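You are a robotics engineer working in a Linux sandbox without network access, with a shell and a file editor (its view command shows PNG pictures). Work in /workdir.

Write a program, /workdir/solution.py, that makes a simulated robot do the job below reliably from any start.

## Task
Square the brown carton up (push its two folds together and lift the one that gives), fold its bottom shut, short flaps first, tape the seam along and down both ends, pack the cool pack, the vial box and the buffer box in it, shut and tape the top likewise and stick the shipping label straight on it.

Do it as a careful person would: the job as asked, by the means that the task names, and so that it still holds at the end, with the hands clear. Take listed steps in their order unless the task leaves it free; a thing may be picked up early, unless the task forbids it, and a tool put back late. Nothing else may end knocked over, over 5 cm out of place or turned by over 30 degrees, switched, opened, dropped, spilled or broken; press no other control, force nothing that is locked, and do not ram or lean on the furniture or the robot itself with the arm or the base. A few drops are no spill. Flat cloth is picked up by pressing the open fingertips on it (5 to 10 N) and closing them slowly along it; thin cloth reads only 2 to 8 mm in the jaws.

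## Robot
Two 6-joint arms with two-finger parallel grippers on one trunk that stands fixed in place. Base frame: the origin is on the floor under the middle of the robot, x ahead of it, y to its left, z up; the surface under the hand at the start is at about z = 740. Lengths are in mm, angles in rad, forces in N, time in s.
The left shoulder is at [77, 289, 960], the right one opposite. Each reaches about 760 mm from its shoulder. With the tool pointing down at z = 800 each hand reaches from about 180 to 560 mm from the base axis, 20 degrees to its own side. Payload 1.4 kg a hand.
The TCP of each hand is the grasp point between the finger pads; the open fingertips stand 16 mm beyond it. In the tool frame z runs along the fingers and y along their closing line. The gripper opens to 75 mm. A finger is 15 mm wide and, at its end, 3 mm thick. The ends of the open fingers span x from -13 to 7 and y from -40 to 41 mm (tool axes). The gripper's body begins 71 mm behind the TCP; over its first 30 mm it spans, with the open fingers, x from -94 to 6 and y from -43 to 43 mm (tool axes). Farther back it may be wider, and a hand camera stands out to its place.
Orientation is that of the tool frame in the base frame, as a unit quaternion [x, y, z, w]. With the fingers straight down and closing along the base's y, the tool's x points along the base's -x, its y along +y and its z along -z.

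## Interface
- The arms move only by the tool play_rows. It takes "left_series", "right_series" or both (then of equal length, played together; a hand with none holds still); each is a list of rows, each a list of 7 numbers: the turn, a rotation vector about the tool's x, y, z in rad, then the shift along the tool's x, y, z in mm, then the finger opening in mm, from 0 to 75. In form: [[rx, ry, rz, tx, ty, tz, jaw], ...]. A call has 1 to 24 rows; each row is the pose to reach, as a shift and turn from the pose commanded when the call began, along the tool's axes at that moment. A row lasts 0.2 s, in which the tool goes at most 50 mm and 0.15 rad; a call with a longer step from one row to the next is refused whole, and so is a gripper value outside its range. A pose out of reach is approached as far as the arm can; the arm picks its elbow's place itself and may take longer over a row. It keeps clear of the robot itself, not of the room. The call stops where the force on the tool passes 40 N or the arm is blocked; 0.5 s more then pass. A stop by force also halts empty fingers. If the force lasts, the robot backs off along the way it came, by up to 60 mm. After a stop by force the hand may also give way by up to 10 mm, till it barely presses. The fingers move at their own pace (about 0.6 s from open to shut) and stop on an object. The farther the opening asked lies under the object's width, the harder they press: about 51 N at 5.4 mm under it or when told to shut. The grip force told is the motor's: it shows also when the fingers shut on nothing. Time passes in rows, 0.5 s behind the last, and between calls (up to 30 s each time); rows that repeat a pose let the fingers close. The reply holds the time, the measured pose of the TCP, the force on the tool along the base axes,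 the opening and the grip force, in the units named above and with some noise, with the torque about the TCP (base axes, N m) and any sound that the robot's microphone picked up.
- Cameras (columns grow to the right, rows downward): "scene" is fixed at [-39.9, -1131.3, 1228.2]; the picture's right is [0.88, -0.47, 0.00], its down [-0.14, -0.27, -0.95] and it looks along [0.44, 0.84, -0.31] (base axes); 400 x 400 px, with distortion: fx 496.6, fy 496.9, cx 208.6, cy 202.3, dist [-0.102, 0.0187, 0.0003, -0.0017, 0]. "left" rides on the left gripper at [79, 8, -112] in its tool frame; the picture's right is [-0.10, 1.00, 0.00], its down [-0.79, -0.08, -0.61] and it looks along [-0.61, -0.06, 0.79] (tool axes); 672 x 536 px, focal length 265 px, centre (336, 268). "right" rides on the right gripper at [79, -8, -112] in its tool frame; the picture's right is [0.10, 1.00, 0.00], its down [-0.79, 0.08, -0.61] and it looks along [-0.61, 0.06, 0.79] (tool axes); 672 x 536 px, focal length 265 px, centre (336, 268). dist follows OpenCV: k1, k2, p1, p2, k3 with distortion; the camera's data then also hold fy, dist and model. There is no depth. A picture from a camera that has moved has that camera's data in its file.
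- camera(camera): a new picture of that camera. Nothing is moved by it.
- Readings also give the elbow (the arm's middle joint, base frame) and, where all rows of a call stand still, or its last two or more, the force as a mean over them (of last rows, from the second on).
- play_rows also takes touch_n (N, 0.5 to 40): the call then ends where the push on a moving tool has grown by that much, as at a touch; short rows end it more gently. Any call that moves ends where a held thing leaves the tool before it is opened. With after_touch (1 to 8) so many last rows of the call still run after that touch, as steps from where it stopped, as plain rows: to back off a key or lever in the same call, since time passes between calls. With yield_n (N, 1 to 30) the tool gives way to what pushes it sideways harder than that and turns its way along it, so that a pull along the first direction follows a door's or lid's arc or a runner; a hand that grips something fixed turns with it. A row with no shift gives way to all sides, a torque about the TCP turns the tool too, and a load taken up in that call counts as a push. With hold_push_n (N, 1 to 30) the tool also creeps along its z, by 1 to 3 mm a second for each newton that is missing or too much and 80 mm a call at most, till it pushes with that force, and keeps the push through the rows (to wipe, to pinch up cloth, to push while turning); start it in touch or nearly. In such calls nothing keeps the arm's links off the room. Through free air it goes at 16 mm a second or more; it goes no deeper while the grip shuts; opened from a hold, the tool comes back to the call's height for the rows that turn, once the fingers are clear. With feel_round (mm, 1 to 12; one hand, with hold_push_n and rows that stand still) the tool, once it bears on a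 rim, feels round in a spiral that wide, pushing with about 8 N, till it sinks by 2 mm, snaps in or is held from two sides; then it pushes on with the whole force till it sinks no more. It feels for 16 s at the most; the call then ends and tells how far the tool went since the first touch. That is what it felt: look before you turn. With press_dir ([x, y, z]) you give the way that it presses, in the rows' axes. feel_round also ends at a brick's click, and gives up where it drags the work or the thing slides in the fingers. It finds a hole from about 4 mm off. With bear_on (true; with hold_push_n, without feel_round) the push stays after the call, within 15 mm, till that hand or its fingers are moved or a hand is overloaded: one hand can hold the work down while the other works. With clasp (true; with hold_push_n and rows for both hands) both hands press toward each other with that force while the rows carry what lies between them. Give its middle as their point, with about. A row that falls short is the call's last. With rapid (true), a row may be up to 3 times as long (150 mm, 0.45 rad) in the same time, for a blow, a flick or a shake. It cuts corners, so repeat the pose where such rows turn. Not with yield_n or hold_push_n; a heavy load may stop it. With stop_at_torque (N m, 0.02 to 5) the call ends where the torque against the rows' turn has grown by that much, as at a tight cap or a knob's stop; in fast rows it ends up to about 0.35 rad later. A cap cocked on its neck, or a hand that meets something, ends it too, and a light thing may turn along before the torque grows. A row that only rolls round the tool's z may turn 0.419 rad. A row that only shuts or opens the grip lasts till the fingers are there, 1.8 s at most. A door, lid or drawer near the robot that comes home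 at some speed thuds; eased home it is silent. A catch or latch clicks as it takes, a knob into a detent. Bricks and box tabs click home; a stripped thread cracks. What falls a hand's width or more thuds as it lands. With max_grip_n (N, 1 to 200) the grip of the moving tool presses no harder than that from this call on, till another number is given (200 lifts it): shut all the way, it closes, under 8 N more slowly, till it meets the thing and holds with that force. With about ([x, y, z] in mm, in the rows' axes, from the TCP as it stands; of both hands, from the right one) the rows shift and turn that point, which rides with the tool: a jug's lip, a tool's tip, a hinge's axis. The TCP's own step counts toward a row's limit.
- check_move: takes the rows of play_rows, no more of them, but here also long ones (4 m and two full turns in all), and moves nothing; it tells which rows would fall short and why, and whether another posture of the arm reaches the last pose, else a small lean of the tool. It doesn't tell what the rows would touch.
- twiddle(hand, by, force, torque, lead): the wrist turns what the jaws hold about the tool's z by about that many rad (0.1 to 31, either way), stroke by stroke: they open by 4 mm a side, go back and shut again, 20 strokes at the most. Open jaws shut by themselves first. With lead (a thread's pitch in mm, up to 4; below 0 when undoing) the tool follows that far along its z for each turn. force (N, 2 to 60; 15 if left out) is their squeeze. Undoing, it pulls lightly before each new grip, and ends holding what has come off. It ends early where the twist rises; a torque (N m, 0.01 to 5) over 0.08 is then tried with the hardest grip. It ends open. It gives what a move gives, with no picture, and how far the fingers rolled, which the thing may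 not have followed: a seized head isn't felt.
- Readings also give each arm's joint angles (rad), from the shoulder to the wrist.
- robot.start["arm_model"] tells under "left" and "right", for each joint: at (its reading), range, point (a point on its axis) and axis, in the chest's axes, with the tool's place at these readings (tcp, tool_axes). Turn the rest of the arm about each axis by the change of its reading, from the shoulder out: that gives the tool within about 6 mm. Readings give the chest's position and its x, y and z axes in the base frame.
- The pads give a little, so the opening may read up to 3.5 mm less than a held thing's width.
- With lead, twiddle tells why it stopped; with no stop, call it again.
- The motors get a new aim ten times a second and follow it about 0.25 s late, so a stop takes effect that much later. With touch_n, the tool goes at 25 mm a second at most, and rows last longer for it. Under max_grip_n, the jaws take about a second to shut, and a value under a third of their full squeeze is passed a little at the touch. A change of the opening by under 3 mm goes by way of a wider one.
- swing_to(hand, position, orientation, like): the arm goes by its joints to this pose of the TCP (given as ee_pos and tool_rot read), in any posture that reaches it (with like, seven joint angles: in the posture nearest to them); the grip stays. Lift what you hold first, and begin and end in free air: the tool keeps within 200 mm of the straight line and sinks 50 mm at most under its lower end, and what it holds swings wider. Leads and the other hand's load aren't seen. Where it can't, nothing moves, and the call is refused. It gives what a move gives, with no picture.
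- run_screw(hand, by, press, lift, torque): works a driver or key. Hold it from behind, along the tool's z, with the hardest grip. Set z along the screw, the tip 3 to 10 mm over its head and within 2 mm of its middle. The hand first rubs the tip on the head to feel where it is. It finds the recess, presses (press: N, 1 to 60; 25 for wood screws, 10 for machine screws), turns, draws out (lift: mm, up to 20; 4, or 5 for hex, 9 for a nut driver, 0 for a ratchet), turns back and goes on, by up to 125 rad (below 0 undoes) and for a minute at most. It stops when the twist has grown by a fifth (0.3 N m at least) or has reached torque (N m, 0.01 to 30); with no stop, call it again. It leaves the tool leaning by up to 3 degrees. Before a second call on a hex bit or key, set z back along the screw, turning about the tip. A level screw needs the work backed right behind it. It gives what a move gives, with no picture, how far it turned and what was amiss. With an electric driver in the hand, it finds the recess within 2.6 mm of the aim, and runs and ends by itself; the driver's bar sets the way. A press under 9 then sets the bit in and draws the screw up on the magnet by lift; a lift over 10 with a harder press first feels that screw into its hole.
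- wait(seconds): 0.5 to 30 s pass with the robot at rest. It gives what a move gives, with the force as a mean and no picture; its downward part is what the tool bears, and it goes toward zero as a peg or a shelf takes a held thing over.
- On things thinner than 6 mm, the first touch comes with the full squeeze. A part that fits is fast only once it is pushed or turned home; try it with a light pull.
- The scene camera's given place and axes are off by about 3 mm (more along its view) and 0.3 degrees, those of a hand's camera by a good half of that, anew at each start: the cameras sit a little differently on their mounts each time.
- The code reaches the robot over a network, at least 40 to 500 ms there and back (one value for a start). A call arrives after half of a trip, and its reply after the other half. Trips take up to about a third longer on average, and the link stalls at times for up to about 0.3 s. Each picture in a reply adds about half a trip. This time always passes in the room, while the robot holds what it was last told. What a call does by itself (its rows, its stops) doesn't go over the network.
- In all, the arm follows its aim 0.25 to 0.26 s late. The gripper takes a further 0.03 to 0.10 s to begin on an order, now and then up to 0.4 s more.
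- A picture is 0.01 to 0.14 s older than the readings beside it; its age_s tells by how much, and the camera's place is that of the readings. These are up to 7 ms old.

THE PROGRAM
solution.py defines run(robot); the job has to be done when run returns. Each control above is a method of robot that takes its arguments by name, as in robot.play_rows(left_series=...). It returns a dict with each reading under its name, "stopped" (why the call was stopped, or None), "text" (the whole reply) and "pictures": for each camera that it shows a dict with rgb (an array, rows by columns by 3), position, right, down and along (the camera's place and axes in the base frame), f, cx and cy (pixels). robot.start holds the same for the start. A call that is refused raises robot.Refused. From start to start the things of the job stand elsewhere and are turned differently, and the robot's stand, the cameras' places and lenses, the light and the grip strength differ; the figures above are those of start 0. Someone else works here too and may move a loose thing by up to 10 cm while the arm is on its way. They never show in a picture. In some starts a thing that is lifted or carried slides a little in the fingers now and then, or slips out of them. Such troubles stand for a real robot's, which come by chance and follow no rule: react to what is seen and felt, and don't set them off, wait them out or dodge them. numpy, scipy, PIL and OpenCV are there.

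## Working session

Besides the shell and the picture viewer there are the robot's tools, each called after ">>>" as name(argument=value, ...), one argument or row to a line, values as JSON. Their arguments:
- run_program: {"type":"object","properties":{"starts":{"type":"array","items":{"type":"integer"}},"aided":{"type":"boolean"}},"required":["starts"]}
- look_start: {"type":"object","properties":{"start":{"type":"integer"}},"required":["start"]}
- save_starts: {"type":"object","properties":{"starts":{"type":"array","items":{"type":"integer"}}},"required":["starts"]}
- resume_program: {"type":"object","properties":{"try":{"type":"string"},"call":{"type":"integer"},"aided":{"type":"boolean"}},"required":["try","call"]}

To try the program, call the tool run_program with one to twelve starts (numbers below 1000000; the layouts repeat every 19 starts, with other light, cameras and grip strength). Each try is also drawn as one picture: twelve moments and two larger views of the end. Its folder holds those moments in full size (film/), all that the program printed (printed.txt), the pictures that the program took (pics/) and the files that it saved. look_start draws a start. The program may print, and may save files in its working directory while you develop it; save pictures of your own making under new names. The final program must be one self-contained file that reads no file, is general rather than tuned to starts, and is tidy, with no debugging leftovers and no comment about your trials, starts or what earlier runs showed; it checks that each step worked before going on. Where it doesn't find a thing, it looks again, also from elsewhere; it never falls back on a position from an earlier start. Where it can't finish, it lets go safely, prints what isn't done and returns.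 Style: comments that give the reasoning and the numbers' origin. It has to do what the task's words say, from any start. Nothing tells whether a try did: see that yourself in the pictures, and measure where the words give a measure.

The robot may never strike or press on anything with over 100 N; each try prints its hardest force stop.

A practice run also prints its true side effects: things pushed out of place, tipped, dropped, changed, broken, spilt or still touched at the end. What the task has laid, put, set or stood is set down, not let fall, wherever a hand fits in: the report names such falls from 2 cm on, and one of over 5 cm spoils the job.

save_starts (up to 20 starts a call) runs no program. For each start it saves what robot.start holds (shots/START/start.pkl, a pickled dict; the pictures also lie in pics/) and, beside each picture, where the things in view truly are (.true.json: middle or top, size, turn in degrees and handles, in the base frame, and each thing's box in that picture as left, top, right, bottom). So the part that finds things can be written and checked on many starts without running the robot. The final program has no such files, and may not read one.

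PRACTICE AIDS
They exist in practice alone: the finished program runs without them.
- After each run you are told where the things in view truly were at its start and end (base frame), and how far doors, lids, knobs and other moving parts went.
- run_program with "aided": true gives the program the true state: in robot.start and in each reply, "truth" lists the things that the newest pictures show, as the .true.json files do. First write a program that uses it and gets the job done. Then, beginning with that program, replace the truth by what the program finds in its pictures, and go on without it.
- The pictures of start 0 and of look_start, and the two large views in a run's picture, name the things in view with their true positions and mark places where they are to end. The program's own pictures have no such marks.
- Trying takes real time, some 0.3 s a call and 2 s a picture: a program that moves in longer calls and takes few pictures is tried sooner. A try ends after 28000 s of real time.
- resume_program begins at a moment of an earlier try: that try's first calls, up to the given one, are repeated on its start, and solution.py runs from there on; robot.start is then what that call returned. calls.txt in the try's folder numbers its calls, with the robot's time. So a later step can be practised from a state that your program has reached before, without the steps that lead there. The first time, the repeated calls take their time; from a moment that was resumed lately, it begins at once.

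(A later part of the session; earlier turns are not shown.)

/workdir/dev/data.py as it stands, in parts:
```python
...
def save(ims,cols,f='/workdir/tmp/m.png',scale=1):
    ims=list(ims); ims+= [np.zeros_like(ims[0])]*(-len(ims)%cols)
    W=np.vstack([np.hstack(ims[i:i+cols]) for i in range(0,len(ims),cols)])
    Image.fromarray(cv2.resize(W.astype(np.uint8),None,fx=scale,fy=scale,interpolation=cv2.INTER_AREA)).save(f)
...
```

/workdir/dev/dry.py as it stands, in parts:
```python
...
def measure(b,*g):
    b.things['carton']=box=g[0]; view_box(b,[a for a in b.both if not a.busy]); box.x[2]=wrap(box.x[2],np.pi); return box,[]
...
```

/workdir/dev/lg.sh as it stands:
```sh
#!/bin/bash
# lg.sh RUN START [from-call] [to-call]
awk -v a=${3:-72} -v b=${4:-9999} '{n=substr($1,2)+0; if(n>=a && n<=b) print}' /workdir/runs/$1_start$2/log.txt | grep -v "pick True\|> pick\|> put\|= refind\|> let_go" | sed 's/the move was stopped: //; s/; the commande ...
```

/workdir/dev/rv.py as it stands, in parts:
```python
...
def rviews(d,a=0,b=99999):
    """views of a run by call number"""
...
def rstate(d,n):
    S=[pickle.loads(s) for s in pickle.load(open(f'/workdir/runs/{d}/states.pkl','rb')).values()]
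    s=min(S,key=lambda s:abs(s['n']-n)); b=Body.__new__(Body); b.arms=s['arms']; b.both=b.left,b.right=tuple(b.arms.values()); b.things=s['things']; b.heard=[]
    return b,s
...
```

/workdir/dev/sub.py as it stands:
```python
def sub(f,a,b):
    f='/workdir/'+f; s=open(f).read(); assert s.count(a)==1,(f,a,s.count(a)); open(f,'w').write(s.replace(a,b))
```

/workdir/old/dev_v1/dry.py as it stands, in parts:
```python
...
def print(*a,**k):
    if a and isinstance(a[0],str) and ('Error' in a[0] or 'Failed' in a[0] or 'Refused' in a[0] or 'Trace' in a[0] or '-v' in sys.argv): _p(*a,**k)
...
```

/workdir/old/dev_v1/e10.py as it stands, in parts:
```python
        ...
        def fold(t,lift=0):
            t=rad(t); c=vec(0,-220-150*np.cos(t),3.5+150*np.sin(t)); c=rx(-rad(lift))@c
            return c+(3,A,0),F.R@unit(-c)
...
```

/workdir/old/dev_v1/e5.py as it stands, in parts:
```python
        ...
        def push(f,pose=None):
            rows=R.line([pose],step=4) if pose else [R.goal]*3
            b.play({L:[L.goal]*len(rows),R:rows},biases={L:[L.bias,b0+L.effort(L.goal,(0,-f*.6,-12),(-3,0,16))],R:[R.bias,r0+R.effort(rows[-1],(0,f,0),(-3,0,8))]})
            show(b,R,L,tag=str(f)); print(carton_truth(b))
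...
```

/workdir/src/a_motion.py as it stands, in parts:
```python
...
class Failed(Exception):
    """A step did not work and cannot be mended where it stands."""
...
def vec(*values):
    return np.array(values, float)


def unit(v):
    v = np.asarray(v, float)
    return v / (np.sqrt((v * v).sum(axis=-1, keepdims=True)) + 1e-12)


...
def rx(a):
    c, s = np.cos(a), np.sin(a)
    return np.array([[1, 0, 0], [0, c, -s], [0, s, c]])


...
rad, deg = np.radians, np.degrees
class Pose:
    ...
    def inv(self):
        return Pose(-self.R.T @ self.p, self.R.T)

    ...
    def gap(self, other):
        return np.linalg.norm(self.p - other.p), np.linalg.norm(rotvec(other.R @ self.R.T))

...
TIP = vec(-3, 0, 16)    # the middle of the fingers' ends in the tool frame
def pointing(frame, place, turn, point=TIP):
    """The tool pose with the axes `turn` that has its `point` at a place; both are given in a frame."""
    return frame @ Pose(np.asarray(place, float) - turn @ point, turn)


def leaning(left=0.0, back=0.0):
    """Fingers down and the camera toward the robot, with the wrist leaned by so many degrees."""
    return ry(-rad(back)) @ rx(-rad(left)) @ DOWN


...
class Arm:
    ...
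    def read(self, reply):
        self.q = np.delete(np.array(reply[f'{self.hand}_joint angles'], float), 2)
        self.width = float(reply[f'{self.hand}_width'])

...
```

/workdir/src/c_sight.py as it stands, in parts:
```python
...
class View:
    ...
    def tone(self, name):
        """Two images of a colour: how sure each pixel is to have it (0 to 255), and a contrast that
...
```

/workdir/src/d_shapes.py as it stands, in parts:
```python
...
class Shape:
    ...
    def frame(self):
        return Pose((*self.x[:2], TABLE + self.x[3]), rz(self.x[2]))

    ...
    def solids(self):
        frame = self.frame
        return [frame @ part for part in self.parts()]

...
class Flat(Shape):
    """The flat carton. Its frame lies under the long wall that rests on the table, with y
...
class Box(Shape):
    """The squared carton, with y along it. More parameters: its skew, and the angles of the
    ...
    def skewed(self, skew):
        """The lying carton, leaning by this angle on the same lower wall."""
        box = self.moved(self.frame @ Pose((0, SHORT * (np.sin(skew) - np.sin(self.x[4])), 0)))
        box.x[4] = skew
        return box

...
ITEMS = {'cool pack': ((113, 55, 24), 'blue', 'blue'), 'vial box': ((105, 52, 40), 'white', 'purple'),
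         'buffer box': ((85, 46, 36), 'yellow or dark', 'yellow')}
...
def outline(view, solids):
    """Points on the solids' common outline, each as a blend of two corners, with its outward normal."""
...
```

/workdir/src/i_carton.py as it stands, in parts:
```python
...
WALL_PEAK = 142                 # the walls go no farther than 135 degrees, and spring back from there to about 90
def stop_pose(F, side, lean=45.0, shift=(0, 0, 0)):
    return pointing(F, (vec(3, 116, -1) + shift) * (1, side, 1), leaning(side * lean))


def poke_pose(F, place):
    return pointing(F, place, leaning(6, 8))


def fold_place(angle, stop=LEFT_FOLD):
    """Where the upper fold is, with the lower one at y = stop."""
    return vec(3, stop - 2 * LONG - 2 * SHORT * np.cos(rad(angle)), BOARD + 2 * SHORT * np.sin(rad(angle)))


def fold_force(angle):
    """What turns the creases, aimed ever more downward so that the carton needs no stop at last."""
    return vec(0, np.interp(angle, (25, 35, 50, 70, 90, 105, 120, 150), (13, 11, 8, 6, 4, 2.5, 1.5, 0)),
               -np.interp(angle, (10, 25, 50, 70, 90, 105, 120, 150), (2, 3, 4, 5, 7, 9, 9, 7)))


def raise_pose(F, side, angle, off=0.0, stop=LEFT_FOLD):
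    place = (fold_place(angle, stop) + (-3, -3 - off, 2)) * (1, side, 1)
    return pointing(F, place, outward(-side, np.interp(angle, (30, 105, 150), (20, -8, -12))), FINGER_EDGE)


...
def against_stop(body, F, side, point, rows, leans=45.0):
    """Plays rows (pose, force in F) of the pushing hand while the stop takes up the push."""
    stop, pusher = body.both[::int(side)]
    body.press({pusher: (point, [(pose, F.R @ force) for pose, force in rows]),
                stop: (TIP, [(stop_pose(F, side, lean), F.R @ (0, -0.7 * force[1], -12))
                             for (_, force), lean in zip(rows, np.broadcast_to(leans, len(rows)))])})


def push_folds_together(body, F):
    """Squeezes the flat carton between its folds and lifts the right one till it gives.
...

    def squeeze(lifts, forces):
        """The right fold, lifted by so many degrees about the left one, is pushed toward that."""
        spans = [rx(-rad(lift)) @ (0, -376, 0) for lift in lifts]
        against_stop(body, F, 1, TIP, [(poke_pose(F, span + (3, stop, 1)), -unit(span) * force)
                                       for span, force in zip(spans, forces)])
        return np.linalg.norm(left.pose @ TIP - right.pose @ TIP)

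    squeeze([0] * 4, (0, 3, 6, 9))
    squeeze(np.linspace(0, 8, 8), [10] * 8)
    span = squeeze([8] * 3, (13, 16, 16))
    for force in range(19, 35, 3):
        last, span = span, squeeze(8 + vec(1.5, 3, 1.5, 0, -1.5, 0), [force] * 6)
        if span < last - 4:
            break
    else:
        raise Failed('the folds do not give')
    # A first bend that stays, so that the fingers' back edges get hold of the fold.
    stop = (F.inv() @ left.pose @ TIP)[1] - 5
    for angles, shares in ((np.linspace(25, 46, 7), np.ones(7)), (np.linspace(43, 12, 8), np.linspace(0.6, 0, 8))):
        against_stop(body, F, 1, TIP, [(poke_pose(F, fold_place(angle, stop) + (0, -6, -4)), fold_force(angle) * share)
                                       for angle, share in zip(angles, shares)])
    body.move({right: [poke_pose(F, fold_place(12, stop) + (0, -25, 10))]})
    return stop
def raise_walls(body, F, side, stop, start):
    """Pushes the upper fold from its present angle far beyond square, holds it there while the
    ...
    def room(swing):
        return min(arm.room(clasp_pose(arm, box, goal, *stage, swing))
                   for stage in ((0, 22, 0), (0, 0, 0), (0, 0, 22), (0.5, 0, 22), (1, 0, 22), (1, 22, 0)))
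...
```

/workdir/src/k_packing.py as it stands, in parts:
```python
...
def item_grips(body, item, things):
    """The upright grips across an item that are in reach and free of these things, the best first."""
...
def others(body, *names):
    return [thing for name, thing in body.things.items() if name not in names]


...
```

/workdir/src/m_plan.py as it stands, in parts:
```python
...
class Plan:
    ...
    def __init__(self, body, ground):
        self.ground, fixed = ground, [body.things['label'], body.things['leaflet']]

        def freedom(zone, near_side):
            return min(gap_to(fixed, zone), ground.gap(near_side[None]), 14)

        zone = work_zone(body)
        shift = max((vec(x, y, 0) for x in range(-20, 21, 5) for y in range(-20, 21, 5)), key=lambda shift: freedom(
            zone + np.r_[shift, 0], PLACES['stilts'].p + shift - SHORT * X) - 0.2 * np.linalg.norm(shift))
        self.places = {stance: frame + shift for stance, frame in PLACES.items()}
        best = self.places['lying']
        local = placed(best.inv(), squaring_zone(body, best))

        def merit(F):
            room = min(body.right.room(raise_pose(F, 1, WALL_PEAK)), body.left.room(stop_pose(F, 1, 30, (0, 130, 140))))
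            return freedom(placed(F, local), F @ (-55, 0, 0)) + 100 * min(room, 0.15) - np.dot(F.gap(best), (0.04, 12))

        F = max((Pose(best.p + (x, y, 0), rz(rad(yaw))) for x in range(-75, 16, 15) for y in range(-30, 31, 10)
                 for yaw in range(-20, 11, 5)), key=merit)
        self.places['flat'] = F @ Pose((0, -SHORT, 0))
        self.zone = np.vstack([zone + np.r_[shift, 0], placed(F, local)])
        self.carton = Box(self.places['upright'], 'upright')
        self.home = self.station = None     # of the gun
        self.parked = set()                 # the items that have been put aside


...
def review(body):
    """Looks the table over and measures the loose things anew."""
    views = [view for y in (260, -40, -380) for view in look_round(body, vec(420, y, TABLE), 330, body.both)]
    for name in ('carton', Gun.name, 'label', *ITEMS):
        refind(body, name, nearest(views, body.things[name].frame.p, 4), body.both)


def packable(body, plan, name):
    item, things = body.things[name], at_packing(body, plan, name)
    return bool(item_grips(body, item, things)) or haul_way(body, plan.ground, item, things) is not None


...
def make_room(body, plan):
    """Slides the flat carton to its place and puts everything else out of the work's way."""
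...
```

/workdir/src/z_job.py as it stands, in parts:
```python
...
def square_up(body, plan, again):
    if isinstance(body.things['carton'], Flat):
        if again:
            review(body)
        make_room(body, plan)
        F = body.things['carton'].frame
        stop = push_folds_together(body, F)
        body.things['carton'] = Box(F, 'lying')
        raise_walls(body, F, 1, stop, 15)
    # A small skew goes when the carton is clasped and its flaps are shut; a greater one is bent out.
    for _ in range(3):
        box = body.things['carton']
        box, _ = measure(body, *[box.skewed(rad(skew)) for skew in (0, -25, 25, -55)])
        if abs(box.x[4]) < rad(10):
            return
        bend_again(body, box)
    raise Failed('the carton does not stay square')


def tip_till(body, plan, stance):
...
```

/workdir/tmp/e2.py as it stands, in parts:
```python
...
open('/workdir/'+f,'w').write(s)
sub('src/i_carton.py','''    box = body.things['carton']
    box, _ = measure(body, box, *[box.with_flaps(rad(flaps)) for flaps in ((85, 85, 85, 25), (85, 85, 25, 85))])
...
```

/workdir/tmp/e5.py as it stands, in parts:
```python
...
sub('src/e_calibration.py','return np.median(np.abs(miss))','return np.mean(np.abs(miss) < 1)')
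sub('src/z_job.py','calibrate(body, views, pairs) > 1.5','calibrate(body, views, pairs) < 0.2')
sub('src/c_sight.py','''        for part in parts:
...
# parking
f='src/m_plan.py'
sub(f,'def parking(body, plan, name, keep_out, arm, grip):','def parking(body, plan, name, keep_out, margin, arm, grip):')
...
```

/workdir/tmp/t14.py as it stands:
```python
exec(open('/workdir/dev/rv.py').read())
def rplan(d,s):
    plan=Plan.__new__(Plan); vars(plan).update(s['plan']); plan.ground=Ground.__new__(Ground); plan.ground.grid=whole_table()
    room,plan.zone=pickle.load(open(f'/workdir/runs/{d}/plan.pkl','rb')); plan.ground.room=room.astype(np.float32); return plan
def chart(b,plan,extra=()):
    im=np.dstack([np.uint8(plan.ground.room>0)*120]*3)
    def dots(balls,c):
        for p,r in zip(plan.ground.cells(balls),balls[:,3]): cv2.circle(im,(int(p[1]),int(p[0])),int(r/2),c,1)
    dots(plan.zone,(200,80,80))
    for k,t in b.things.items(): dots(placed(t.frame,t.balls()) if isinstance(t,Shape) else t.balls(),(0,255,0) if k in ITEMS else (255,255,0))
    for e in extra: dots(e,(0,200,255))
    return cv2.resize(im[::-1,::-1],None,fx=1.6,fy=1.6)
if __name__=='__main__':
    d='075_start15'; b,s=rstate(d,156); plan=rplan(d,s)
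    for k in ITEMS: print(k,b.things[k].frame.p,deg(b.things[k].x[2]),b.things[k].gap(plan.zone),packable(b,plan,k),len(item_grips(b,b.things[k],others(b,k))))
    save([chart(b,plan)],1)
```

```bash
cd /workdir && cat > tmp/p1.py <<'E'
exec(open('/workdir/dev/sub.py').read())
sub('src/i_carton.py',"""def poke_pose(F, place):
    return pointing(F, place, leaning(6, 8))
""","""def poke_pose(F, place):
    \"\"\"Near the robot the wrist leans ahead, so that the camera stays off the robot's body.\"\"\"
    return pointing(F, place, leaning(6, np.interp(F.p[0], (290, 350), (-4, 8))))
""")
sub('src/i_carton.py',"""    def squeeze(lifts, forces):
        \"\"\"The right fold, lifted by so many degrees about the left one, is pushed toward that.\"\"\"
        spans = [rx(-rad(lift)) @ (0, -376, 0) for lift in lifts]
        against_stop(body, F, 1, TIP, [(poke_pose(F, span + (3, stop, 1)), -unit(span) * force)
                                       for span, force in zip(spans, forces)])
        return np.linalg.norm(left.pose @ TIP - right.pose @ TIP)

    squeeze([0] * 4, (0, 3, 6, 9))
    squeeze(np.linspace(0, 8, 8), [10] * 8)
    span = squeeze([8] * 3, (13, 16, 16))
    for force in range(19, 35, 3):
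        last, span = span, squeeze(8 + vec(1.5, 3, 1.5, 0, -1.5, 0), [force] * 6)
        if span < last - 4:
            break
    else:
        raise Failed('the folds do not give')
    # A first bend that stays, so that the fingers' back edges get hold of the fold.
    stop = (F.inv() @ left.pose @ TIP)[1] - 5
    for angles, shares in ((np.linspace(25, 46, 7), np.ones(7)), (np.linspace(43, 12, 8), np.linspace(0.6, 0, 8))):
        against_stop(body, F, 1, TIP, [(poke_pose(F, fold_place(angle, stop) + (0, -6, -4)), fold_force(angle) * share)
                                       for angle, share in zip(angles, shares)])
""","""    def push(rows):
        \"\"\"Rows of the right fingertips' place and force; returns their span to the left ones.\"\"\"
        against_stop(body, F, 1, TIP, [(poke_pose(F, place), force) for place, force in rows])
        return np.linalg.norm(left.pose @ TIP - right.pose @ TIP)

    def squeeze(lifts, forces):
        \"\"\"The right fold, lifted by so many degrees about the left one, is pushed toward that.\"\"\"
        spans = [rx(-rad(lift)) @ (0, -376, 0) for lift in lifts]
        return push([(span + (3, stop, 1), -unit(span) * force) for span, force in zip(spans, forces)])

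    def bend(angles, shares):
        return push([(fold_place(angle, stop) + (0, -6, -4), fold_force(angle) * share) for angle, share in zip(angles, shares)])

    flat = squeeze([0] * 4, (0, 3, 6, 9))
    squeeze(np.linspace(0, 8, 8), [10] * 8)
    squeeze([8] * 3, (13, 16, 16))
    for force in range(19, 35, 3):
        # The span shrinks by 4 to 8 mm while the carton is flat, and by 10 to 14 mm once it gives.
        if squeeze(8 + vec(1.5, 3, 1.5, 0, -1.5, 0), [force] * 6) < flat - 9:
            # A first bend that stays, so that the fingers' back edges get hold of the fold.
            stop = (F.inv() @ left.pose @ TIP)[1] - 5
            if bend(np.linspace(25, 46, 7), np.ones(7)) < flat - 16:
                break
            squeeze((14, 12, 10, 8), [13] * 4)
    else:
        raise Failed('the folds do not give')
    bend(np.linspace(43, 12, 8), np.linspace(0.6, 0, 8))
""")
sub('src/m_plan.py',"""            room = min(body.right.room(raise_pose(F, 1, WALL_PEAK)), body.left.room(stop_pose(F, 1, 30, (0, 130, 140))))
""","""            room = min(*map(body.right.room, (poke_pose(F, (3, -280, 1)), raise_pose(F, 1, 15, 22), raise_pose(F, 1, WALL_PEAK))),
                       *map(body.left.room, (stop_pose(F, 1), stop_pose(F, 1, 30, (0, 130, 140)))))
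""")
sub('src/m_plan.py',"for y in range(-30, 31, 10)\n                 for yaw in range(-20, 11, 5)), key=merit)","for y in range(-30, 61, 10)\n                 for yaw in range(-15, 11, 5)), key=merit)")
sub('src/z_job.py',"""    if isinstance(body.things['carton'], Flat):
        if again:
            review(body)
        make_room(body, plan)
        F = body.things['carton'].frame
        stop = push_folds_together(body, F)
        body.things['carton'] = Box(F, 'lying')
        raise_walls(body, F, 1, stop, 15)
    # A small skew goes when the carton is clasped and its flaps are shut; a greater one is bent out.
    for _ in range(3):
        box = body.things['carton']
        box, _ = measure(body, *[box.skewed(rad(skew)) for skew in (0, -25, 25, -55)])
        if abs(box.x[4]) < rad(10):
            return
""","""    if isinstance(body.things['carton'], Flat):
        if again:
            review(body)
        make_room(body, plan)
        F = body.things['carton'].frame
        stop = push_folds_together(body, F)
        body.things['carton'] = Box(F, 'lying')
        raise_walls(body, F, 1, stop, 15)
    # A small skew goes when the carton is clasped and its flaps are shut; a greater one is bent out.
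    for _ in range(3):
        box = body.things['carton']
        box, _ = measure(body, *[box.skewed(rad(skew)) for skew in (0, -25, 25, -55, -85)])
        if abs(box.x[4]) < rad(10):
            return
        if box.x[4] < -rad(78):
            body.things['carton'] = Flat(box.skewed(0).frame)
            raise Failed('the carton has fallen flat again')
""")
E
python3 tmp/p1.py; W=150 dev/lg.sh 076 15 0 330 | head -50; grep "> put\|> pick" runs/076_start15/log.txt | cut -c1-120 | head -40
```

```text
#0 t0 STEP survey
#70 t147 places [388. 0. 740.] [378. -85. 740.]@0
#70 t147 carton [ 371.5 -135.8] 20.7° s0.99 | err [-0.5 0.2] -0.3°
#70 t147 tape gun [ 404.3 -589.7] 13.1° s0.93 | err [-2.7 1.3] 0.1°
#70 t147 label [ 567. -421.4] 2.2° s0.99 | err [-1. -0.4] 0.2°
#70 t147 cool pack [391.4 205.8] 54.8° s0.75 | err [4.4 4.8] -0.2°
#70 t147 vial box [321.2 57.4] 156.5° s0.66 | err [0.2 0.4] -0.5°
#70 t147 buffer box [509.4 124.2] 127.1° s0.78 | err [1.4 0.2] 0.1°
#70 t147 STEP square_up
#77 t185 confirm vial box s0.80 [ 0.7 -1. ] s0.80 [ 0.7 -1. ] || err [ 4.8 -1.1] -0.5°
#99 t227 confirm buffer box s0.90 [ 0.1 -0.3] s0.90 [ 0.1 -0.3] || err [1.5 0.9] -0.6°
#111 t252 > drag [378. -85. 740.]@0
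#114 t257 confirm carton s1.00 [-0.5 0. ] s1.00 [-0.5 0. ] || err [-0.5 0.2] -0.3°
#125 t282 > drag [378. -85. 740.]@0
#128 t287 confirm carton s1.00 [-0.7 0.5] s1.00 [-0.6 0.5] || err [ 0.1 -0.4] -0.5°
#145 t318 confirm tape gun s0.93 [ 0.1 -1.4] s0.94 [ 0.1 -1.5] || err [-2.8 1.8] 0.1°
#162 t353 confirm cool pack s0.96 [-0.2 0.6] s0.96 [-0.2 0.6] || err [4.6 4.1] -0.1°
#178 t380 confirm cool pack s0.81 [0.9 0.3] s0.82 [1. 0.4] || err [ 5.8 -0.2] -0.2°
#192 t403 confirm cool pack s0.81 [0.2 0.1] s0.82 [0.2 0.1] || err [6.7 0.7] 0.0°
#209 t430 confirm cool pack s0.83 [ 0.9 -0.5] s0.83 [ 0.9 -0.5] || err [5.8 0.1] -0.1°
#228 t460 confirm cool pack s0.82 [0.7 0.4] s0.82 [0.7 0.5] || err [6.5 0. ] -0.2°
#249 t492 confirm cool pack s0.81 [1.3 0.9] s0.82 [1.3 1. ] || err [ 5.1 -0.9] -0.0°
#269 t523 confirm cool pack s0.81 [1.2 0.9] s0.82 [1.2 0.9] || err [5.7 0.7] 0.1°
#290 t556 confirm cool pack s0.82 [0.6 0.1] s0.82 [0.6 0.1] || err [6.6 0.1] -0.2°
#309 t586 confirm cool pack s0.81 [0.6 0.8] s0.82 [0.6 0.9] || err [ 5.9 -0.3] -0.4°
#329 t617 confirm cool pack s0.82 [1.4 0.4] s0.82 [1.4 0.5] || err [ 5.6 -0.1] -0.4°
#70 t147  > pick  vial box left [ 0.  0. 42.]@0 72.0 25
#83 t196  > put  left [562. 244. 740.]@-90 72.0
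#92 t215  > pick  buffer box left [ 0.  0. 32.]@0 66.0 25
#105 t239  > put  left [298. 256. 740.]@90 66.0
#138 t308  > pick  tape gun right [-76. -18.  28.]@180 60.0
#151 t329  > put  right [ 325. -470.  740.]@55 60.0
#158 t345  > pick  cool pack left [ 0.  0. 27.]@180 75.0 25
#166 t362  > put  left [454. 280. 740.]@0 75.0
#173 t374  > pick  cool pack left [ 0.  0. 27.]@180 75.0 25
#182 t389  > put  left [454. 280. 740.]@0 75.0
#188 t399  > pick  cool pack left [ 0.  0. 27.]@180 75.0 25
#196 t412  > put  left [454. 280. 740.]@0 75.0
#202 t422  > pick  cool pack left [ 0.  0. 27.]@180 75.0 25
#215 t442  > put  left [454. 280. 740.]@0 75.0
#223 t454  > pick  cool pack left [ 0.  0. 27.]@180 75.0 25
#234 t471  > put  left [454. 280. 740.]@0 75.0
#242 t484  > pick  cool pack left [ 0.  0. 27.]@180 75.0 25
#255 t504  > put  left [454. 280. 740.]@0 75.0
#262 t515  > pick  cool pack left [ 0.  0. 27.]@180 75.0 25
#275 t535  > put  left [454. 280. 740.]@0 75.0
#283 t547  > pick  cool pack left [ 0.  0. 27.]@180 75.0 25
#296 t568  > put  left [454. 280. 740.]@0 75.0
#303 t578  > pick  cool pack left [ 0.  0. 27.]@180 75.0 25
#315 t597  > put  left [454. 280. 740.]@0 75.0
#322 t608  > pick  cool pack left [ 0.  0. 27.]@180 75.0 25
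#334 t627  > put  left [454. 280. 740.]@0 75.0
#342 t639  > pick  cool pack left [ 0.  0. 27.]@180 75.0 25
#353 t657  > put  left [454. 280. 740.]@0 75.0
#359 t667  > pick  cool pack left [ 0.  0. 27.]@180 75.0 25
#371 t686  > put  left [454. 280. 740.]@0 75.0
#379 t698  > pick  cool pack left [ 0.  0. 27.]@180 75.0 25
#389 t714  > put  left [454. 280. 740.]@0 75.0
#397 t726  > pick  cool pack left [ 0.  0. 27.]@180 75.0 25
#409 t745  > put  left [454. 280. 740.]@0 75.0
#416 t756  > pick  cool pack left [ 0.  0. 27.]@180 75.0 25
#427 t773  > put  left [454. 280. 740.]@0 75.0
#434 t784  > pick  cool pack left [ 0.  0. 27.]@180 75.0 25
#447 t803  > put  left [454. 280. 740.]@0 75.0
#453 t813  > pick  cool pack left [ 0.  0. 27.]@180 75.0 25
#463 t829  > put  left [454. 280. 740.]@0 75.0
```

```bash
cd /workdir && W=170 dev/lg.sh 076 17 0 240 | head -40; grep "> put\|> pick\|refind" runs/076_start17/log.txt | cut -c1-140 | head -24; W=170 dev/lg.sh 076 17 400 | head -30
```

```text
#0 t0 STEP survey
#70 t136 places [388. 0. 740.] [378. -85. 740.]@0
#70 t136 carton [ 392. -149.6] 12.8° s0.97 | err [-1. -0.6] -0.2°
#70 t136 tape gun [ 332.3 -590.2] 8.3° s0.90 | err [-3.7 -0.2] 0.3°
#70 t136 label [ 535.4 -460.9] 2.6° s0.98 | err [-2.6 -1.9] -0.4°
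#70 t136 cool pack [234.3 75.8] 158.9° s0.64 | err [ 2.3 -2.2] -0.1°
#70 t136 vial box [475.6 168.3] 21.1° s0.84 | err [ 1.6 -0.7] 0.1°
#70 t136 buffer box [362.4 43. ] 79.4° s0.89 | err [0.4 0. ] -0.6°
#70 t136 STEP square_up
#77 t174 confirm buffer box s0.82 [-0.3 0.4] s0.82 [-0.3 0.3] || err [0.6 1.2] -0.6°
#88 t193 > haul cool pack
#88 t193 = haul False
#88 t193 > drag [378. -85. 740.]@0
#91 t201 confirm carton s1.00 [-0.4 0.2] s1.00 [-0.4 0.2] || err [-1. -0.6] -0.2°
#103 t225 > haul cool pack
#103 t225 = haul False
#103 t225 > drag [378. -85. 740.]@0
#106 t232 confirm carton s1.00 [-0.3 0.2] s1.00 [-0.3 0.3] || err [-0.3 -0.8] -0.4°
#124 t262 confirm tape gun s0.94 [-1.3 -0.7] s0.94 [-1.3 -0.7] || err [-3.4 0.5] 0.2°
#144 t297 confirm vial box s0.78 [ 1.9 -0.5] s0.78 [ 1.9 -0.4] || err [4.1 1.1] -0.0°
#158 t320 > haul cool pack
#158 t320 = haul False
#158 t320 > review 
#171 t348 > search cool pack [234.3 75.8 739. ] 3
#176 t362 = search [229.9 114.5] 5.7° s0.84 | err [3.9 0.5] -0.3°
#176 t362 > haul cool pack
#176 t362 = haul False
#176 t362 > push_folds_together [377. -15. 740.]@1
#179 t369 confirm carton s0.98 [-0.3 -0.4] s0.98 [-0.3 -0.4] || err [-0.1 -0.4] -0.1°
#194 t394 = push_folds_together 111.45530504045901
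#194 t394 > raise_walls [377. -15. 740.]@1 1 111.45530504045901 15
#208 t435 = measure (from 205) lying [377.6 1.6] 4.8° s0.89 sk 1.0 fl [ 1. -0. 0. -1.] | err [ 0.1 0.1 -0.9] -0.5° walls 91.0 b 1,0,0,0 t 0,0,0,0
#208 t435 STEP seal_bottom
#208 t435 > clasp 
#212 t447 confirm carton s0.93 [1. 0.6] s0.93 [1.1 0.6] || err [ 0.1 0.1 -0.9] -0.5
#224 t476 = measure (from 220) stilts [389.9 -0.9] -0.3° s0.92 sk -0.1 fl [ 0. 0. -0. -1.] | err [-0.1 0.1 0.1] -0.3° walls 89.8 b 1,0,0,0 t 0,0,0,0
#227 t479 = measure (from 224) stilts [389.5 -0.6] -0.2° s0.90 sk -0.2 fl [ 0. 0. -0. -1.] | err [-0.5 0.4 -0.2] -0.2° walls 89.8 b 1,0,0,0 t 0,0,0,0
#227 t479 = taped_halves False False
#227 t479 > fold_short_flaps 152
#230 t482 confirm carton s0.85 [-0.1 -0.4] s0.85 [-0.1 -0.4] || err [-0.5 0.4 -0.2] -0.2
#70 t136  > pick  buffer box left [ 0.  0. 32.]@0 66.0 25
#72 t168    = refind buffer box (from 72) [362.6  44.2] 79.4° s0.96 | err [0.6 1.2] -0.6°
#82 t183  > put  left [310. 244. 740.]@90 66.0
#103 t225  = refind carton (from 103) [376.7 -23.8] 1.6° s1.00 | err [-0.3 -0.8] -0.4°
#117 t252  = refind carton (from 117) [376.9 -15.8] 0.9° s0.99 | err [-0.1 -0.8] -0.1°
#117 t252  > pick  tape gun right [-76. -18.  28.]@180 60.0
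#119 t257    = refind tape gun (from 119) [ 332.6 -589.5] 8.2° s1.00 | err [-3.4  0.5] 0.2°
#130 t272  > put  right [ 325. -470.  740.]@55 60.0
#137 t288  > pick  vial box left [ 0.  0. 42.]@180 72.0 25
#139 t292    = refind vial box (from 139) [478.1 170.1] 21.0° s0.81 | err [4.1 1.1] -0.0°
#150 t307  > put  left [550. 244. 740.]@45 72.0
#171 t348    = refind carton (from 171) [376.9 -15.4] 0.9° s0.98 | err [-0.1 -0.4] -0.1°
#171 t348    = refind tape gun (from 171) [ 325.6 -471.4] 55.4° s0.94 | err [-3.4 -1.4] 0.4°
#171 t348    = refind label (from 171) [ 534.3 -460.3] 2.3° s0.98 | err [-3.7 -1.3] -0.7°
#176 t362    = refind cool pack (from 171) [229.9 114.5] 5.7° s0.84 | err [3.9 0.5] -0.3°
#176 t362    = refind vial box (from 176) [549.  241.3] 44.9° s0.56 | err [ 2.  -0.7] -1.1°
#176 t362    = refind buffer box (from 176) [309.5 244.3] 89.9° s0.91 | err [0.5 1.3] -0.1°
#264 t564    > pick  tape gun right [-38. -18.  28.]@0 60.0
#267 t573      = refind tape gun (from 267) [ 325.2 -470.5] 55.8° s0.97 | err [-3.8 -0.5] 0.8°
#295 t628    > put  right [ 325. -470.  740.]@56 60.0
#338 t724    > pick  tape gun right [-38. -18.  28.]@0 60.0
#342 t739      = refind tape gun (from 342) [ 325.  -469.3] 56.8° s0.96 | err [-4.  -0.3] 0.8°
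#373 t797    > put  right [ 325. -469.  739.]@57 60.0
#439 t951  = refind tape gun (from 439) [ 325.8 -468.7] 57.0° s0.96 | err [-3.2 -0.7] 0.0°
#404 t864 = measure (from 400) lying shut [397.2 11. ] 0.1° s0.94 sk -0.1 fl [-1. -1. 1. -2.] | err [ 0.2 -0. -0.6] -0.4° walls 90.0 b 90,90,90,90 t 0,0,1,-1
#404 t864 > clasp 
#408 t875 confirm carton s0.95 [-0.1 0.6] s0.95 [-0.2 0.6] || err [ 0.2 -0. -0.6] -0.4
#420 t905 = measure (from 416) upright [374.3 18.5] -0.1° s0.97 sk -0.1 fl [ 1. 1. 1. -2.] | err [-0.2 0. -0.2] -0.3° walls 90.0 b 90,90,90,90 t 1,1,1,-1
#420 t905 STEP pack_items
#423 t908 = measure (from 420) upright [374.3 18.4] -0.1° s0.91 sk -0.2 fl [ 1. 1. 1. -2.] | err [-0.2 -0.1 -0.4] -0.3° walls 90.0 b 90,90,90,90 t 1,1,1,-1
#423 t908 > haul cool pack
#423 t908 = haul False
#423 t908 FAILED the cool pack cannot be taken pack:2299 < pack_items:2699
#427 t921 = measure (from 424) upright [374.1 18.3] -0.1° s0.87 sk 0.0 fl [ 0. 1. 1. -2.] | err [-0.4 -0.2 -0.6] -0.4° walls 90.0 b 90,90,90,90 t 1,1,1,-1
#427 t921 > haul cool pack
#427 t921 = haul False
#427 t921 FAILED the cool pack cannot be taken pack:2299 < pack_items:2699
#434 t940 = measure (from 428) upright [375.5 18.5] -0.1° s0.85 sk -0.0 fl [ 1. 2. 0. -1.] | err [ 1. -0. -0.9] -0.3° walls 90.0 b 90,90,90,90 t 1,1,1,-1
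#434 t940 > haul cool pack
#434 t940 = haul False
#434 t940 FAILED the cool pack cannot be taken pack:2299 < pack_items:2699
#435 t946 STEP return_gun
#444 t959 confirm tape gun s0.88 [-0.3 -0.1] s0.88 [-0.3 -0.1] || err [-4.7 0.3] 0.5°
#462 t992 end real 1551 cpu 95 rss 296
```

```bash
cd /workdir && cat > tmp/t18.py <<'E'
__name__='x'
exec(open('/workdir/tmp/t14.py').read())
ims=[]
for d,n in (('076_start15',173),('076_start17',70),('076_start17',176),('076_start5',476)):
    b,s=rstate(d,n); plan=rplan(d,s)
    for k in ITEMS:
        if k in b.things: print(d,k,b.things[k].frame.p,deg(b.things[k].x[2]).round(),'zone gap %.1f'%b.things[k].gap(plan.zone),'packable',packable(b,plan,k),len(item_grips(b,b.things[k],others(b,k))))
    ims.append(chart(b,plan))
save(ims,2)
E
python3 tmp/t18.py; python3 - <<'E'
from PIL import Image
import glob
print(Image.open('/workdir/tmp/m.png').size, sorted(glob.glob('/workdir/runs/076_start17/film/*'))[:20])
E
```

```text
076_start15 cool pack [454. 280. 740.] 0.0 zone gap -10.9 packable True 1
076_start15 vial box [562. 244. 740.] -90.0 zone gap 35.8 packable True 0
076_start15 buffer box [298. 256. 740.] 90.0 zone gap 28.6 packable True 2
076_start17 cool pack [234.3  75.8 739. ] 159.0 zone gap -6.0 packable False 0
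076_start17 vial box [475.6 168.3 739.3] 21.0 zone gap -15.8 packable False 1
076_start17 buffer box [362.4  43.  739.6] 79.0 zone gap -5.4 packable False 3
076_start17 cool pack [234.3  75.8 739. ] 159.0 zone gap -6.0 packable False 0
076_start17 vial box [550. 244. 740.] 45.0 zone gap 24.2 packable True 1
076_start17 buffer box [310. 244. 740.] 90.0 zone gap 23.4 packable True 2
076_start5 buffer box [648.5 200.5 739.6] 39.0 zone gap 98.4 packable True 0
(2368, 1072) ['/workdir/runs/076_start17/film/00_0s.png', '/workdir/runs/076_start17/film/01_40s.png', '/workdir/runs/076_start17/film/02_70s.png', '/workdir/runs/076_start17/film/03_107s.png', '/workdir/runs/076_start17/film/04_180s.png', '/workdir/runs/076_start17/film/05_232s.png', '/workdir/runs/076_start17/film/06_329s.png', '/workdir/runs/076_start17/film/07_410s.png', '/workdir/runs/076_start17/film/08_576s.png', '/workdir/runs/076_start17/film/09_797s.png', '/workdir/runs/076_start17/film/10_885s.png', '/workdir/runs/076_start17/film/11_992s.png']
```

View /workdir/tmp/m.png

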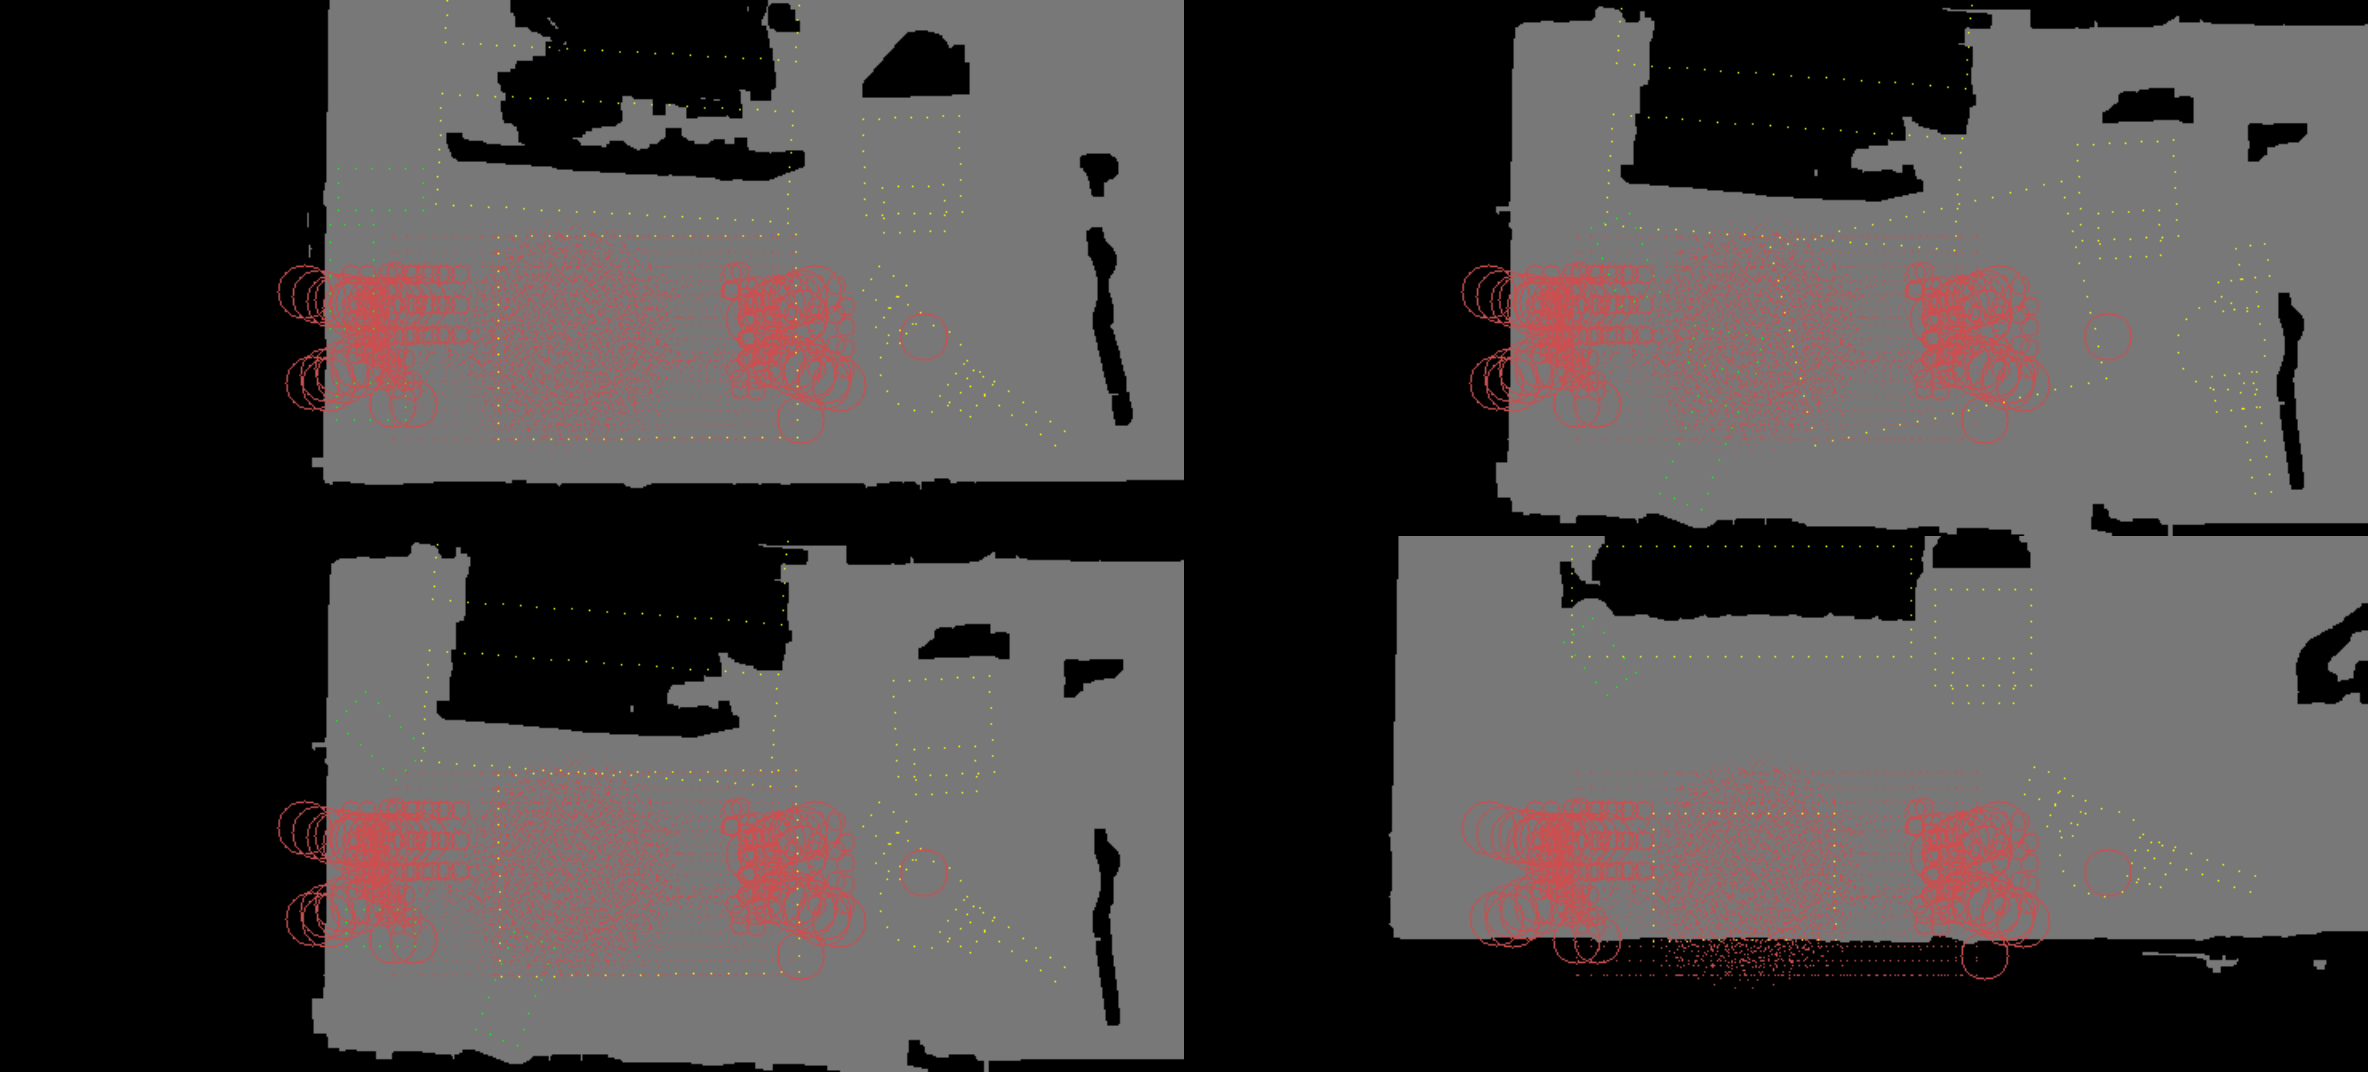

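```bash
cd /workdir && cat > tmp/t19.py <<'E'
exec(open('/workdir/dev/rv.py').read())
ims=[]
for spec in sys.argv[2:]:
    d,n=spec.split(':'); n=int(n); v=rviews(d,n,n)[n]; t=v.things[sys.argv[1]]
    im=v.rgb.copy(); im[v.hidden]=im[v.hidden]//2+np.uint8([0,0,100])
    for p in outline(v,t.solids())[1]: cv2.circle(im,(int(p[0]),int(p[1])),1,(255,0,0),-1)
    ims+=[im,np.dstack([v.tone(t.colour)[0]]*3)]
save(ims,2)
E
python3 tmp/t19.py "buffer box" 076_start5:478; cat src/c_sight.py
```

```text
# ------------------------------------------------------------------ pictures

WIDE, HIGH = 672, 536
CENTRE = vec(WIDE - 1, HIGH - 1) / 2


def least(*images):
    return functools.reduce(np.minimum, images)


# Colours as r = log(red / green), b = log(blue / green) and v = log(green), less those of the
# bare table in the same camera, which takes out the light's cast. Cardboard is at r, b =
# (0.18, -0.22), tape (0.38, -0.65), the gun's red (1.0, 0), the cool pack (-0.55, 0.52), the
# buffer box (0.08, -0.6), the vial box's stripe (0.3, 0.65), white and grey (-0.03, 0.08).
COLOURS = {
    'card': (lambda r, b, v: least((r - b - 0.1) / 0.2, (b + 4 * r + 0.05) / 0.3, (0.1 - b) / 0.2), (1, 0, -1)),
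    'tape': (lambda r, b, v: least((r - b - 0.42) / 0.2, (-b - 0.2) / 0.15, (r - 0.15) / 0.1), (1, 0, -1.5)),
    'red': (lambda r, b, v: least((r + 0.7 * b - 0.15) / 0.3, (r - b - 0.1) / 0.3), (0.5, -1, 0.5)),
    'blue': (lambda r, b, v: least((b - r - 0.3) / 0.4, (-r - 0.05) / 0.2), (-1, 0, 1)),
    'yellow': (lambda r, b, v: least((-b - 0.2) / 0.2, (-b - 3 * r - 0.02) / 0.15), (-1, 2, -1)),
    'yellow or dark': (lambda r, b, v: np.maximum(least((-b - 0.2) / 0.2, (-b - 3 * r - 0.02) / 0.15),
                                                  least((-v - 0.9) / 0.3, (0.15 - r) / 0.1, (r + 0.25) / 0.1)), (0, 0, -1)),
    'purple': (lambda r, b, v: least((b - 0.22) / 0.2, (r - 0.02) / 0.1), (0.5, -1, 0.5)),
    'white': (lambda r, b, v: least((b - r - 0.02) / 0.07, (r + 0.25) / 0.1), (-1, 0, 1)),
    'paper': (lambda r, b, v: least((b - r - 0.02) / 0.07, (v + 0.8) / 0.4), (-0.6, 0, 1)),
    'table': (lambda r, b, v: least((0.09 - np.abs(r - b - 0.02)) / 0.04, (v + 1.3) / 0.3), (1, 0, -1)),
    'smooth': (lambda r, b, v: (0.035 - cv2.dilate(np.abs(cv2.GaussianBlur(v, (0, 0), 1) - cv2.GaussianBlur(v, (0, 0), 3)),
                                                   np.ones((9, 9)))) / 0.015, (0, 0, 0)),
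}


class View:
    """A hand camera's picture. Its pose is worked out from the arm's readings anew each time,
    so that it gains from a later calibration."""

    def __init__(self, body, arm, picture):
        self.arm, self.rgb, self.f = arm, np.asarray(picture['rgb']), float(picture['f'])
        u, _, v = np.linalg.svd(np.column_stack([picture['right'], picture['down'], picture['along']]))
        self.q = inverse(arm.hand, Pose(picture['position'], u @ v) @ MOUNT[arm.hand].inv())
        self.lean, self.weight = arm.lean.copy(), arm.weight(self.q)
        self.tones = {}
        self.update()
        self.hidden = self.robot_mask(body)

    def update(self):
        self.tool = self.arm.errors.tool(self.q, self.lean, self.weight)
        self.pose = self.tool @ self.arm.errors.mount()

    def project(self, points, pose=None):
        pose = pose or self.pose
        local = (points - pose.p) @ pose.R
        return local[..., :2] / np.maximum(local[..., 2:], 5) * self.f + CENTRE

    def depth(self, points):
        return (points - self.pose.p) @ self.pose.R[:, 2]

    def rays(self, pixels):
        return unit(np.c_[(pixels - CENTRE) / self.f, np.ones(len(pixels))])

    def robot_mask(self, body):
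        mask = np.zeros((HIGH, WIDE), np.uint8)
        jaw = self.arm.width
        parts = [finger_corners(jaw, -1), finger_corners(jaw, 1), corners((-94, -45, -101), (3, 45, -72))]
        parts += [corners((-92, -jaw / 2 - 26, -78), (0, jaw / 2 + 26, -68)), corners((-80, -34, -160), (-6, 34, -100))]
        if isinstance(self.arm.thing, Item):
            parts += [self.arm.grasp @ part for part in self.arm.thing.parts()]
        for part in parts:
            cv2.fillConvexPoly(mask, cv2.convexHull(self.project(self.tool @ part).astype(np.int32)), 1)
        other = body.arms[OTHER[self.arm.hand]]
        balls = np.vstack([arm_balls(other, other.q), link_balls(self.arm.hand, self.q)[:-5]])
        balls = balls[self.depth(balls[:, :3]) > balls[:, 3] + 20]
        for ball, (u, v) in zip(balls, self.project(balls[:, :3])):
            size = self.f * max(ball[3], 14) * np.linalg.norm(ball[:3] - self.pose.p) / self.depth(ball[:3]) ** 2
            cv2.circle(mask, (int(u), int(v)), int(size), 1, -1)
        return cv2.dilate(mask, np.ones((9, 9))) > 0

    def tone(self, name):
        """Two images of a colour: how sure each pixel is to have it (0 to 255), and a contrast that
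        is linear in the light, so that its steepest fall lies truly on the outline."""
        if name not in self.tones:
            if len(self.tones) > 2:
                self.tones.clear()      # to spare memory
            red, green, blue = (cv2.GaussianBlur(np.float32(plane), (0, 0), 0.7) / float(white) + float(6 / white)
                                for plane, white in zip(cv2.split(self.rgb), self.arm.white))
            sure, mix = COLOURS[name]
            self.tones[name] = (np.uint8(255 * np.clip(sure(np.log(red / green), np.log(blue / green), np.log(green)), 0, 1)),
                                np.int16(2000 * (mix[0] * red + mix[1] * green + mix[2] * blue)))
        return self.tones[name]

    def sample(self, image, grid):
        """The image's values at the points of a plane's grid, and whether each of them is in sight."""
        local = self.pose.R.T @ np.column_stack([grid[0, 1] - grid[0, 0], grid[1, 0] - grid[0, 0], grid[0, 0] - self.pose.p])
        lens, size = np.array([[self.f, 0, CENTRE[0]], [0, self.f, CENTRE[1]], [0, 0, 1]]), grid.shape[1::-1]
        values, free = (cv2.warpPerspective(source, lens @ local, size, flags=cv2.WARP_INVERSE_MAP | cv2.INTER_LINEAR)
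                        for source in (image, np.uint8(~self.hidden)))
        return values, (free > 0) & (np.add.outer(np.arange(size[1]) * local[2, 1] + local[2, 2], np.arange(size[0]) * local[2, 0]) > 20)


def snap_view(body, arm):
    return View(body, arm, body.robot.camera(camera=arm.hand)['pictures'][arm.hand])


def aimed(arm, eye, target, roll=0.0, pixel=(336, 140)):
    """The tool pose with the camera at `eye` and the target at a pixel that the fingers leave free."""
    mount = arm.errors.mount()
    ray = mount.R @ unit((pixel[0] - 336, pixel[1] - 268, 265))
    sight = unit(np.subtract(target, eye))
    R = rot(sight * roll) @ axes(sight, -Z - 0.2 * X) @ axes(ray, X).T
    return Pose(eye - R @ mount.p, R)


def survey_poses(body, arm):
    """Views of the middle and of this arm's side of the table, with the joints spread as far
    as can be, since the calibration learns each joint's error from its changes."""
    chance = np.random.default_rng(0)
    chosen = []
    spots = [(420, -20)] * 6 + [(500, 60)] * 3 + [(440, 220)] * 2 + [(470, 360)] * 3 + [(380, 500)] * 2
    for x, y in spots:
        target, options = vec(x, y * SIDE[arm.hand], TABLE), []
        while len(options) < 14:
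            eye = target + chance.uniform((-250, -280, 200), (60, 280, 360))
            pose = aimed(arm, eye, target, chance.uniform(-2, 2), chance.uniform((290, 110), (380, 170)))
            q = arm.joints(pose)
            # With the upper arm leaning far back, the elbow would meet the robot's own body.
            if joint_room(q) > 0.2 and q[1] > -0.6 and clearance(body, arm, q, OPEN) > 30:
                options.append((min([np.linalg.norm(q - other) for other, _ in chosen], default=0), q, pose))
        chosen.append(max(options, key=lambda option: option[0])[1:])
    tour, here = [], arm.goal
    while chosen:
        here, pose = chosen.pop(int(np.argmin([np.abs(q - here).max() for q, _ in chosen])))
        tour.append(pose)
    return tour


def plane(frame, low, high, step=2.0):
    """A grid of points in a frame's xy plane."""
    x, y = np.meshgrid(np.arange(low[0], high[0], step), np.arange(low[1], high[1], step), indexing='ij')
    return frame @ np.dstack([x, y, np.zeros_like(x)])


def whole_table(height=0.0):
    return plane(Pose((0, 0, TABLE + height)), (130, -760), (800, 720))


def vote(views, colour, grid):
    """At each point of a grid, the share of the views that show the colour there (0 where none
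    sees it). Near views count more."""
    total, count = np.zeros((2,) + grid.shape[:2], np.float32)
    for view in views:
        sure, seen = view.sample(view.tone(colour)[0], grid)
        down, along = (np.float32(((line - view.pose.p) ** 2).sum(axis=1)) for line in (grid[:, 0], grid[0]))
        weight = seen / np.add.outer(down - down[0], along)
        total, count = total + sure * weight, count + weight
    return total / 255 / np.maximum(count, 1e-12)


def balance(arm, views):
    """Takes the table's colour in this camera from the brightest of what lies before the robot."""
    grid = plane(Pose((0, 0, TABLE)), (280, -500), (520, 280), 6)
    samples = [view.sample(view.rgb, grid) for view in views if view.arm is arm]
    light = np.vstack([colours[seen] for colours, seen in samples]) + 6.0
    low, high = np.percentile(light[:, 2], (65, 92))
    light = light[(light[:, 2] >= low) & (light[:, 2] <= high)]
    arm.white = np.median(light / light[:, 1:2], axis=0) * np.median(light[:, 1])
```

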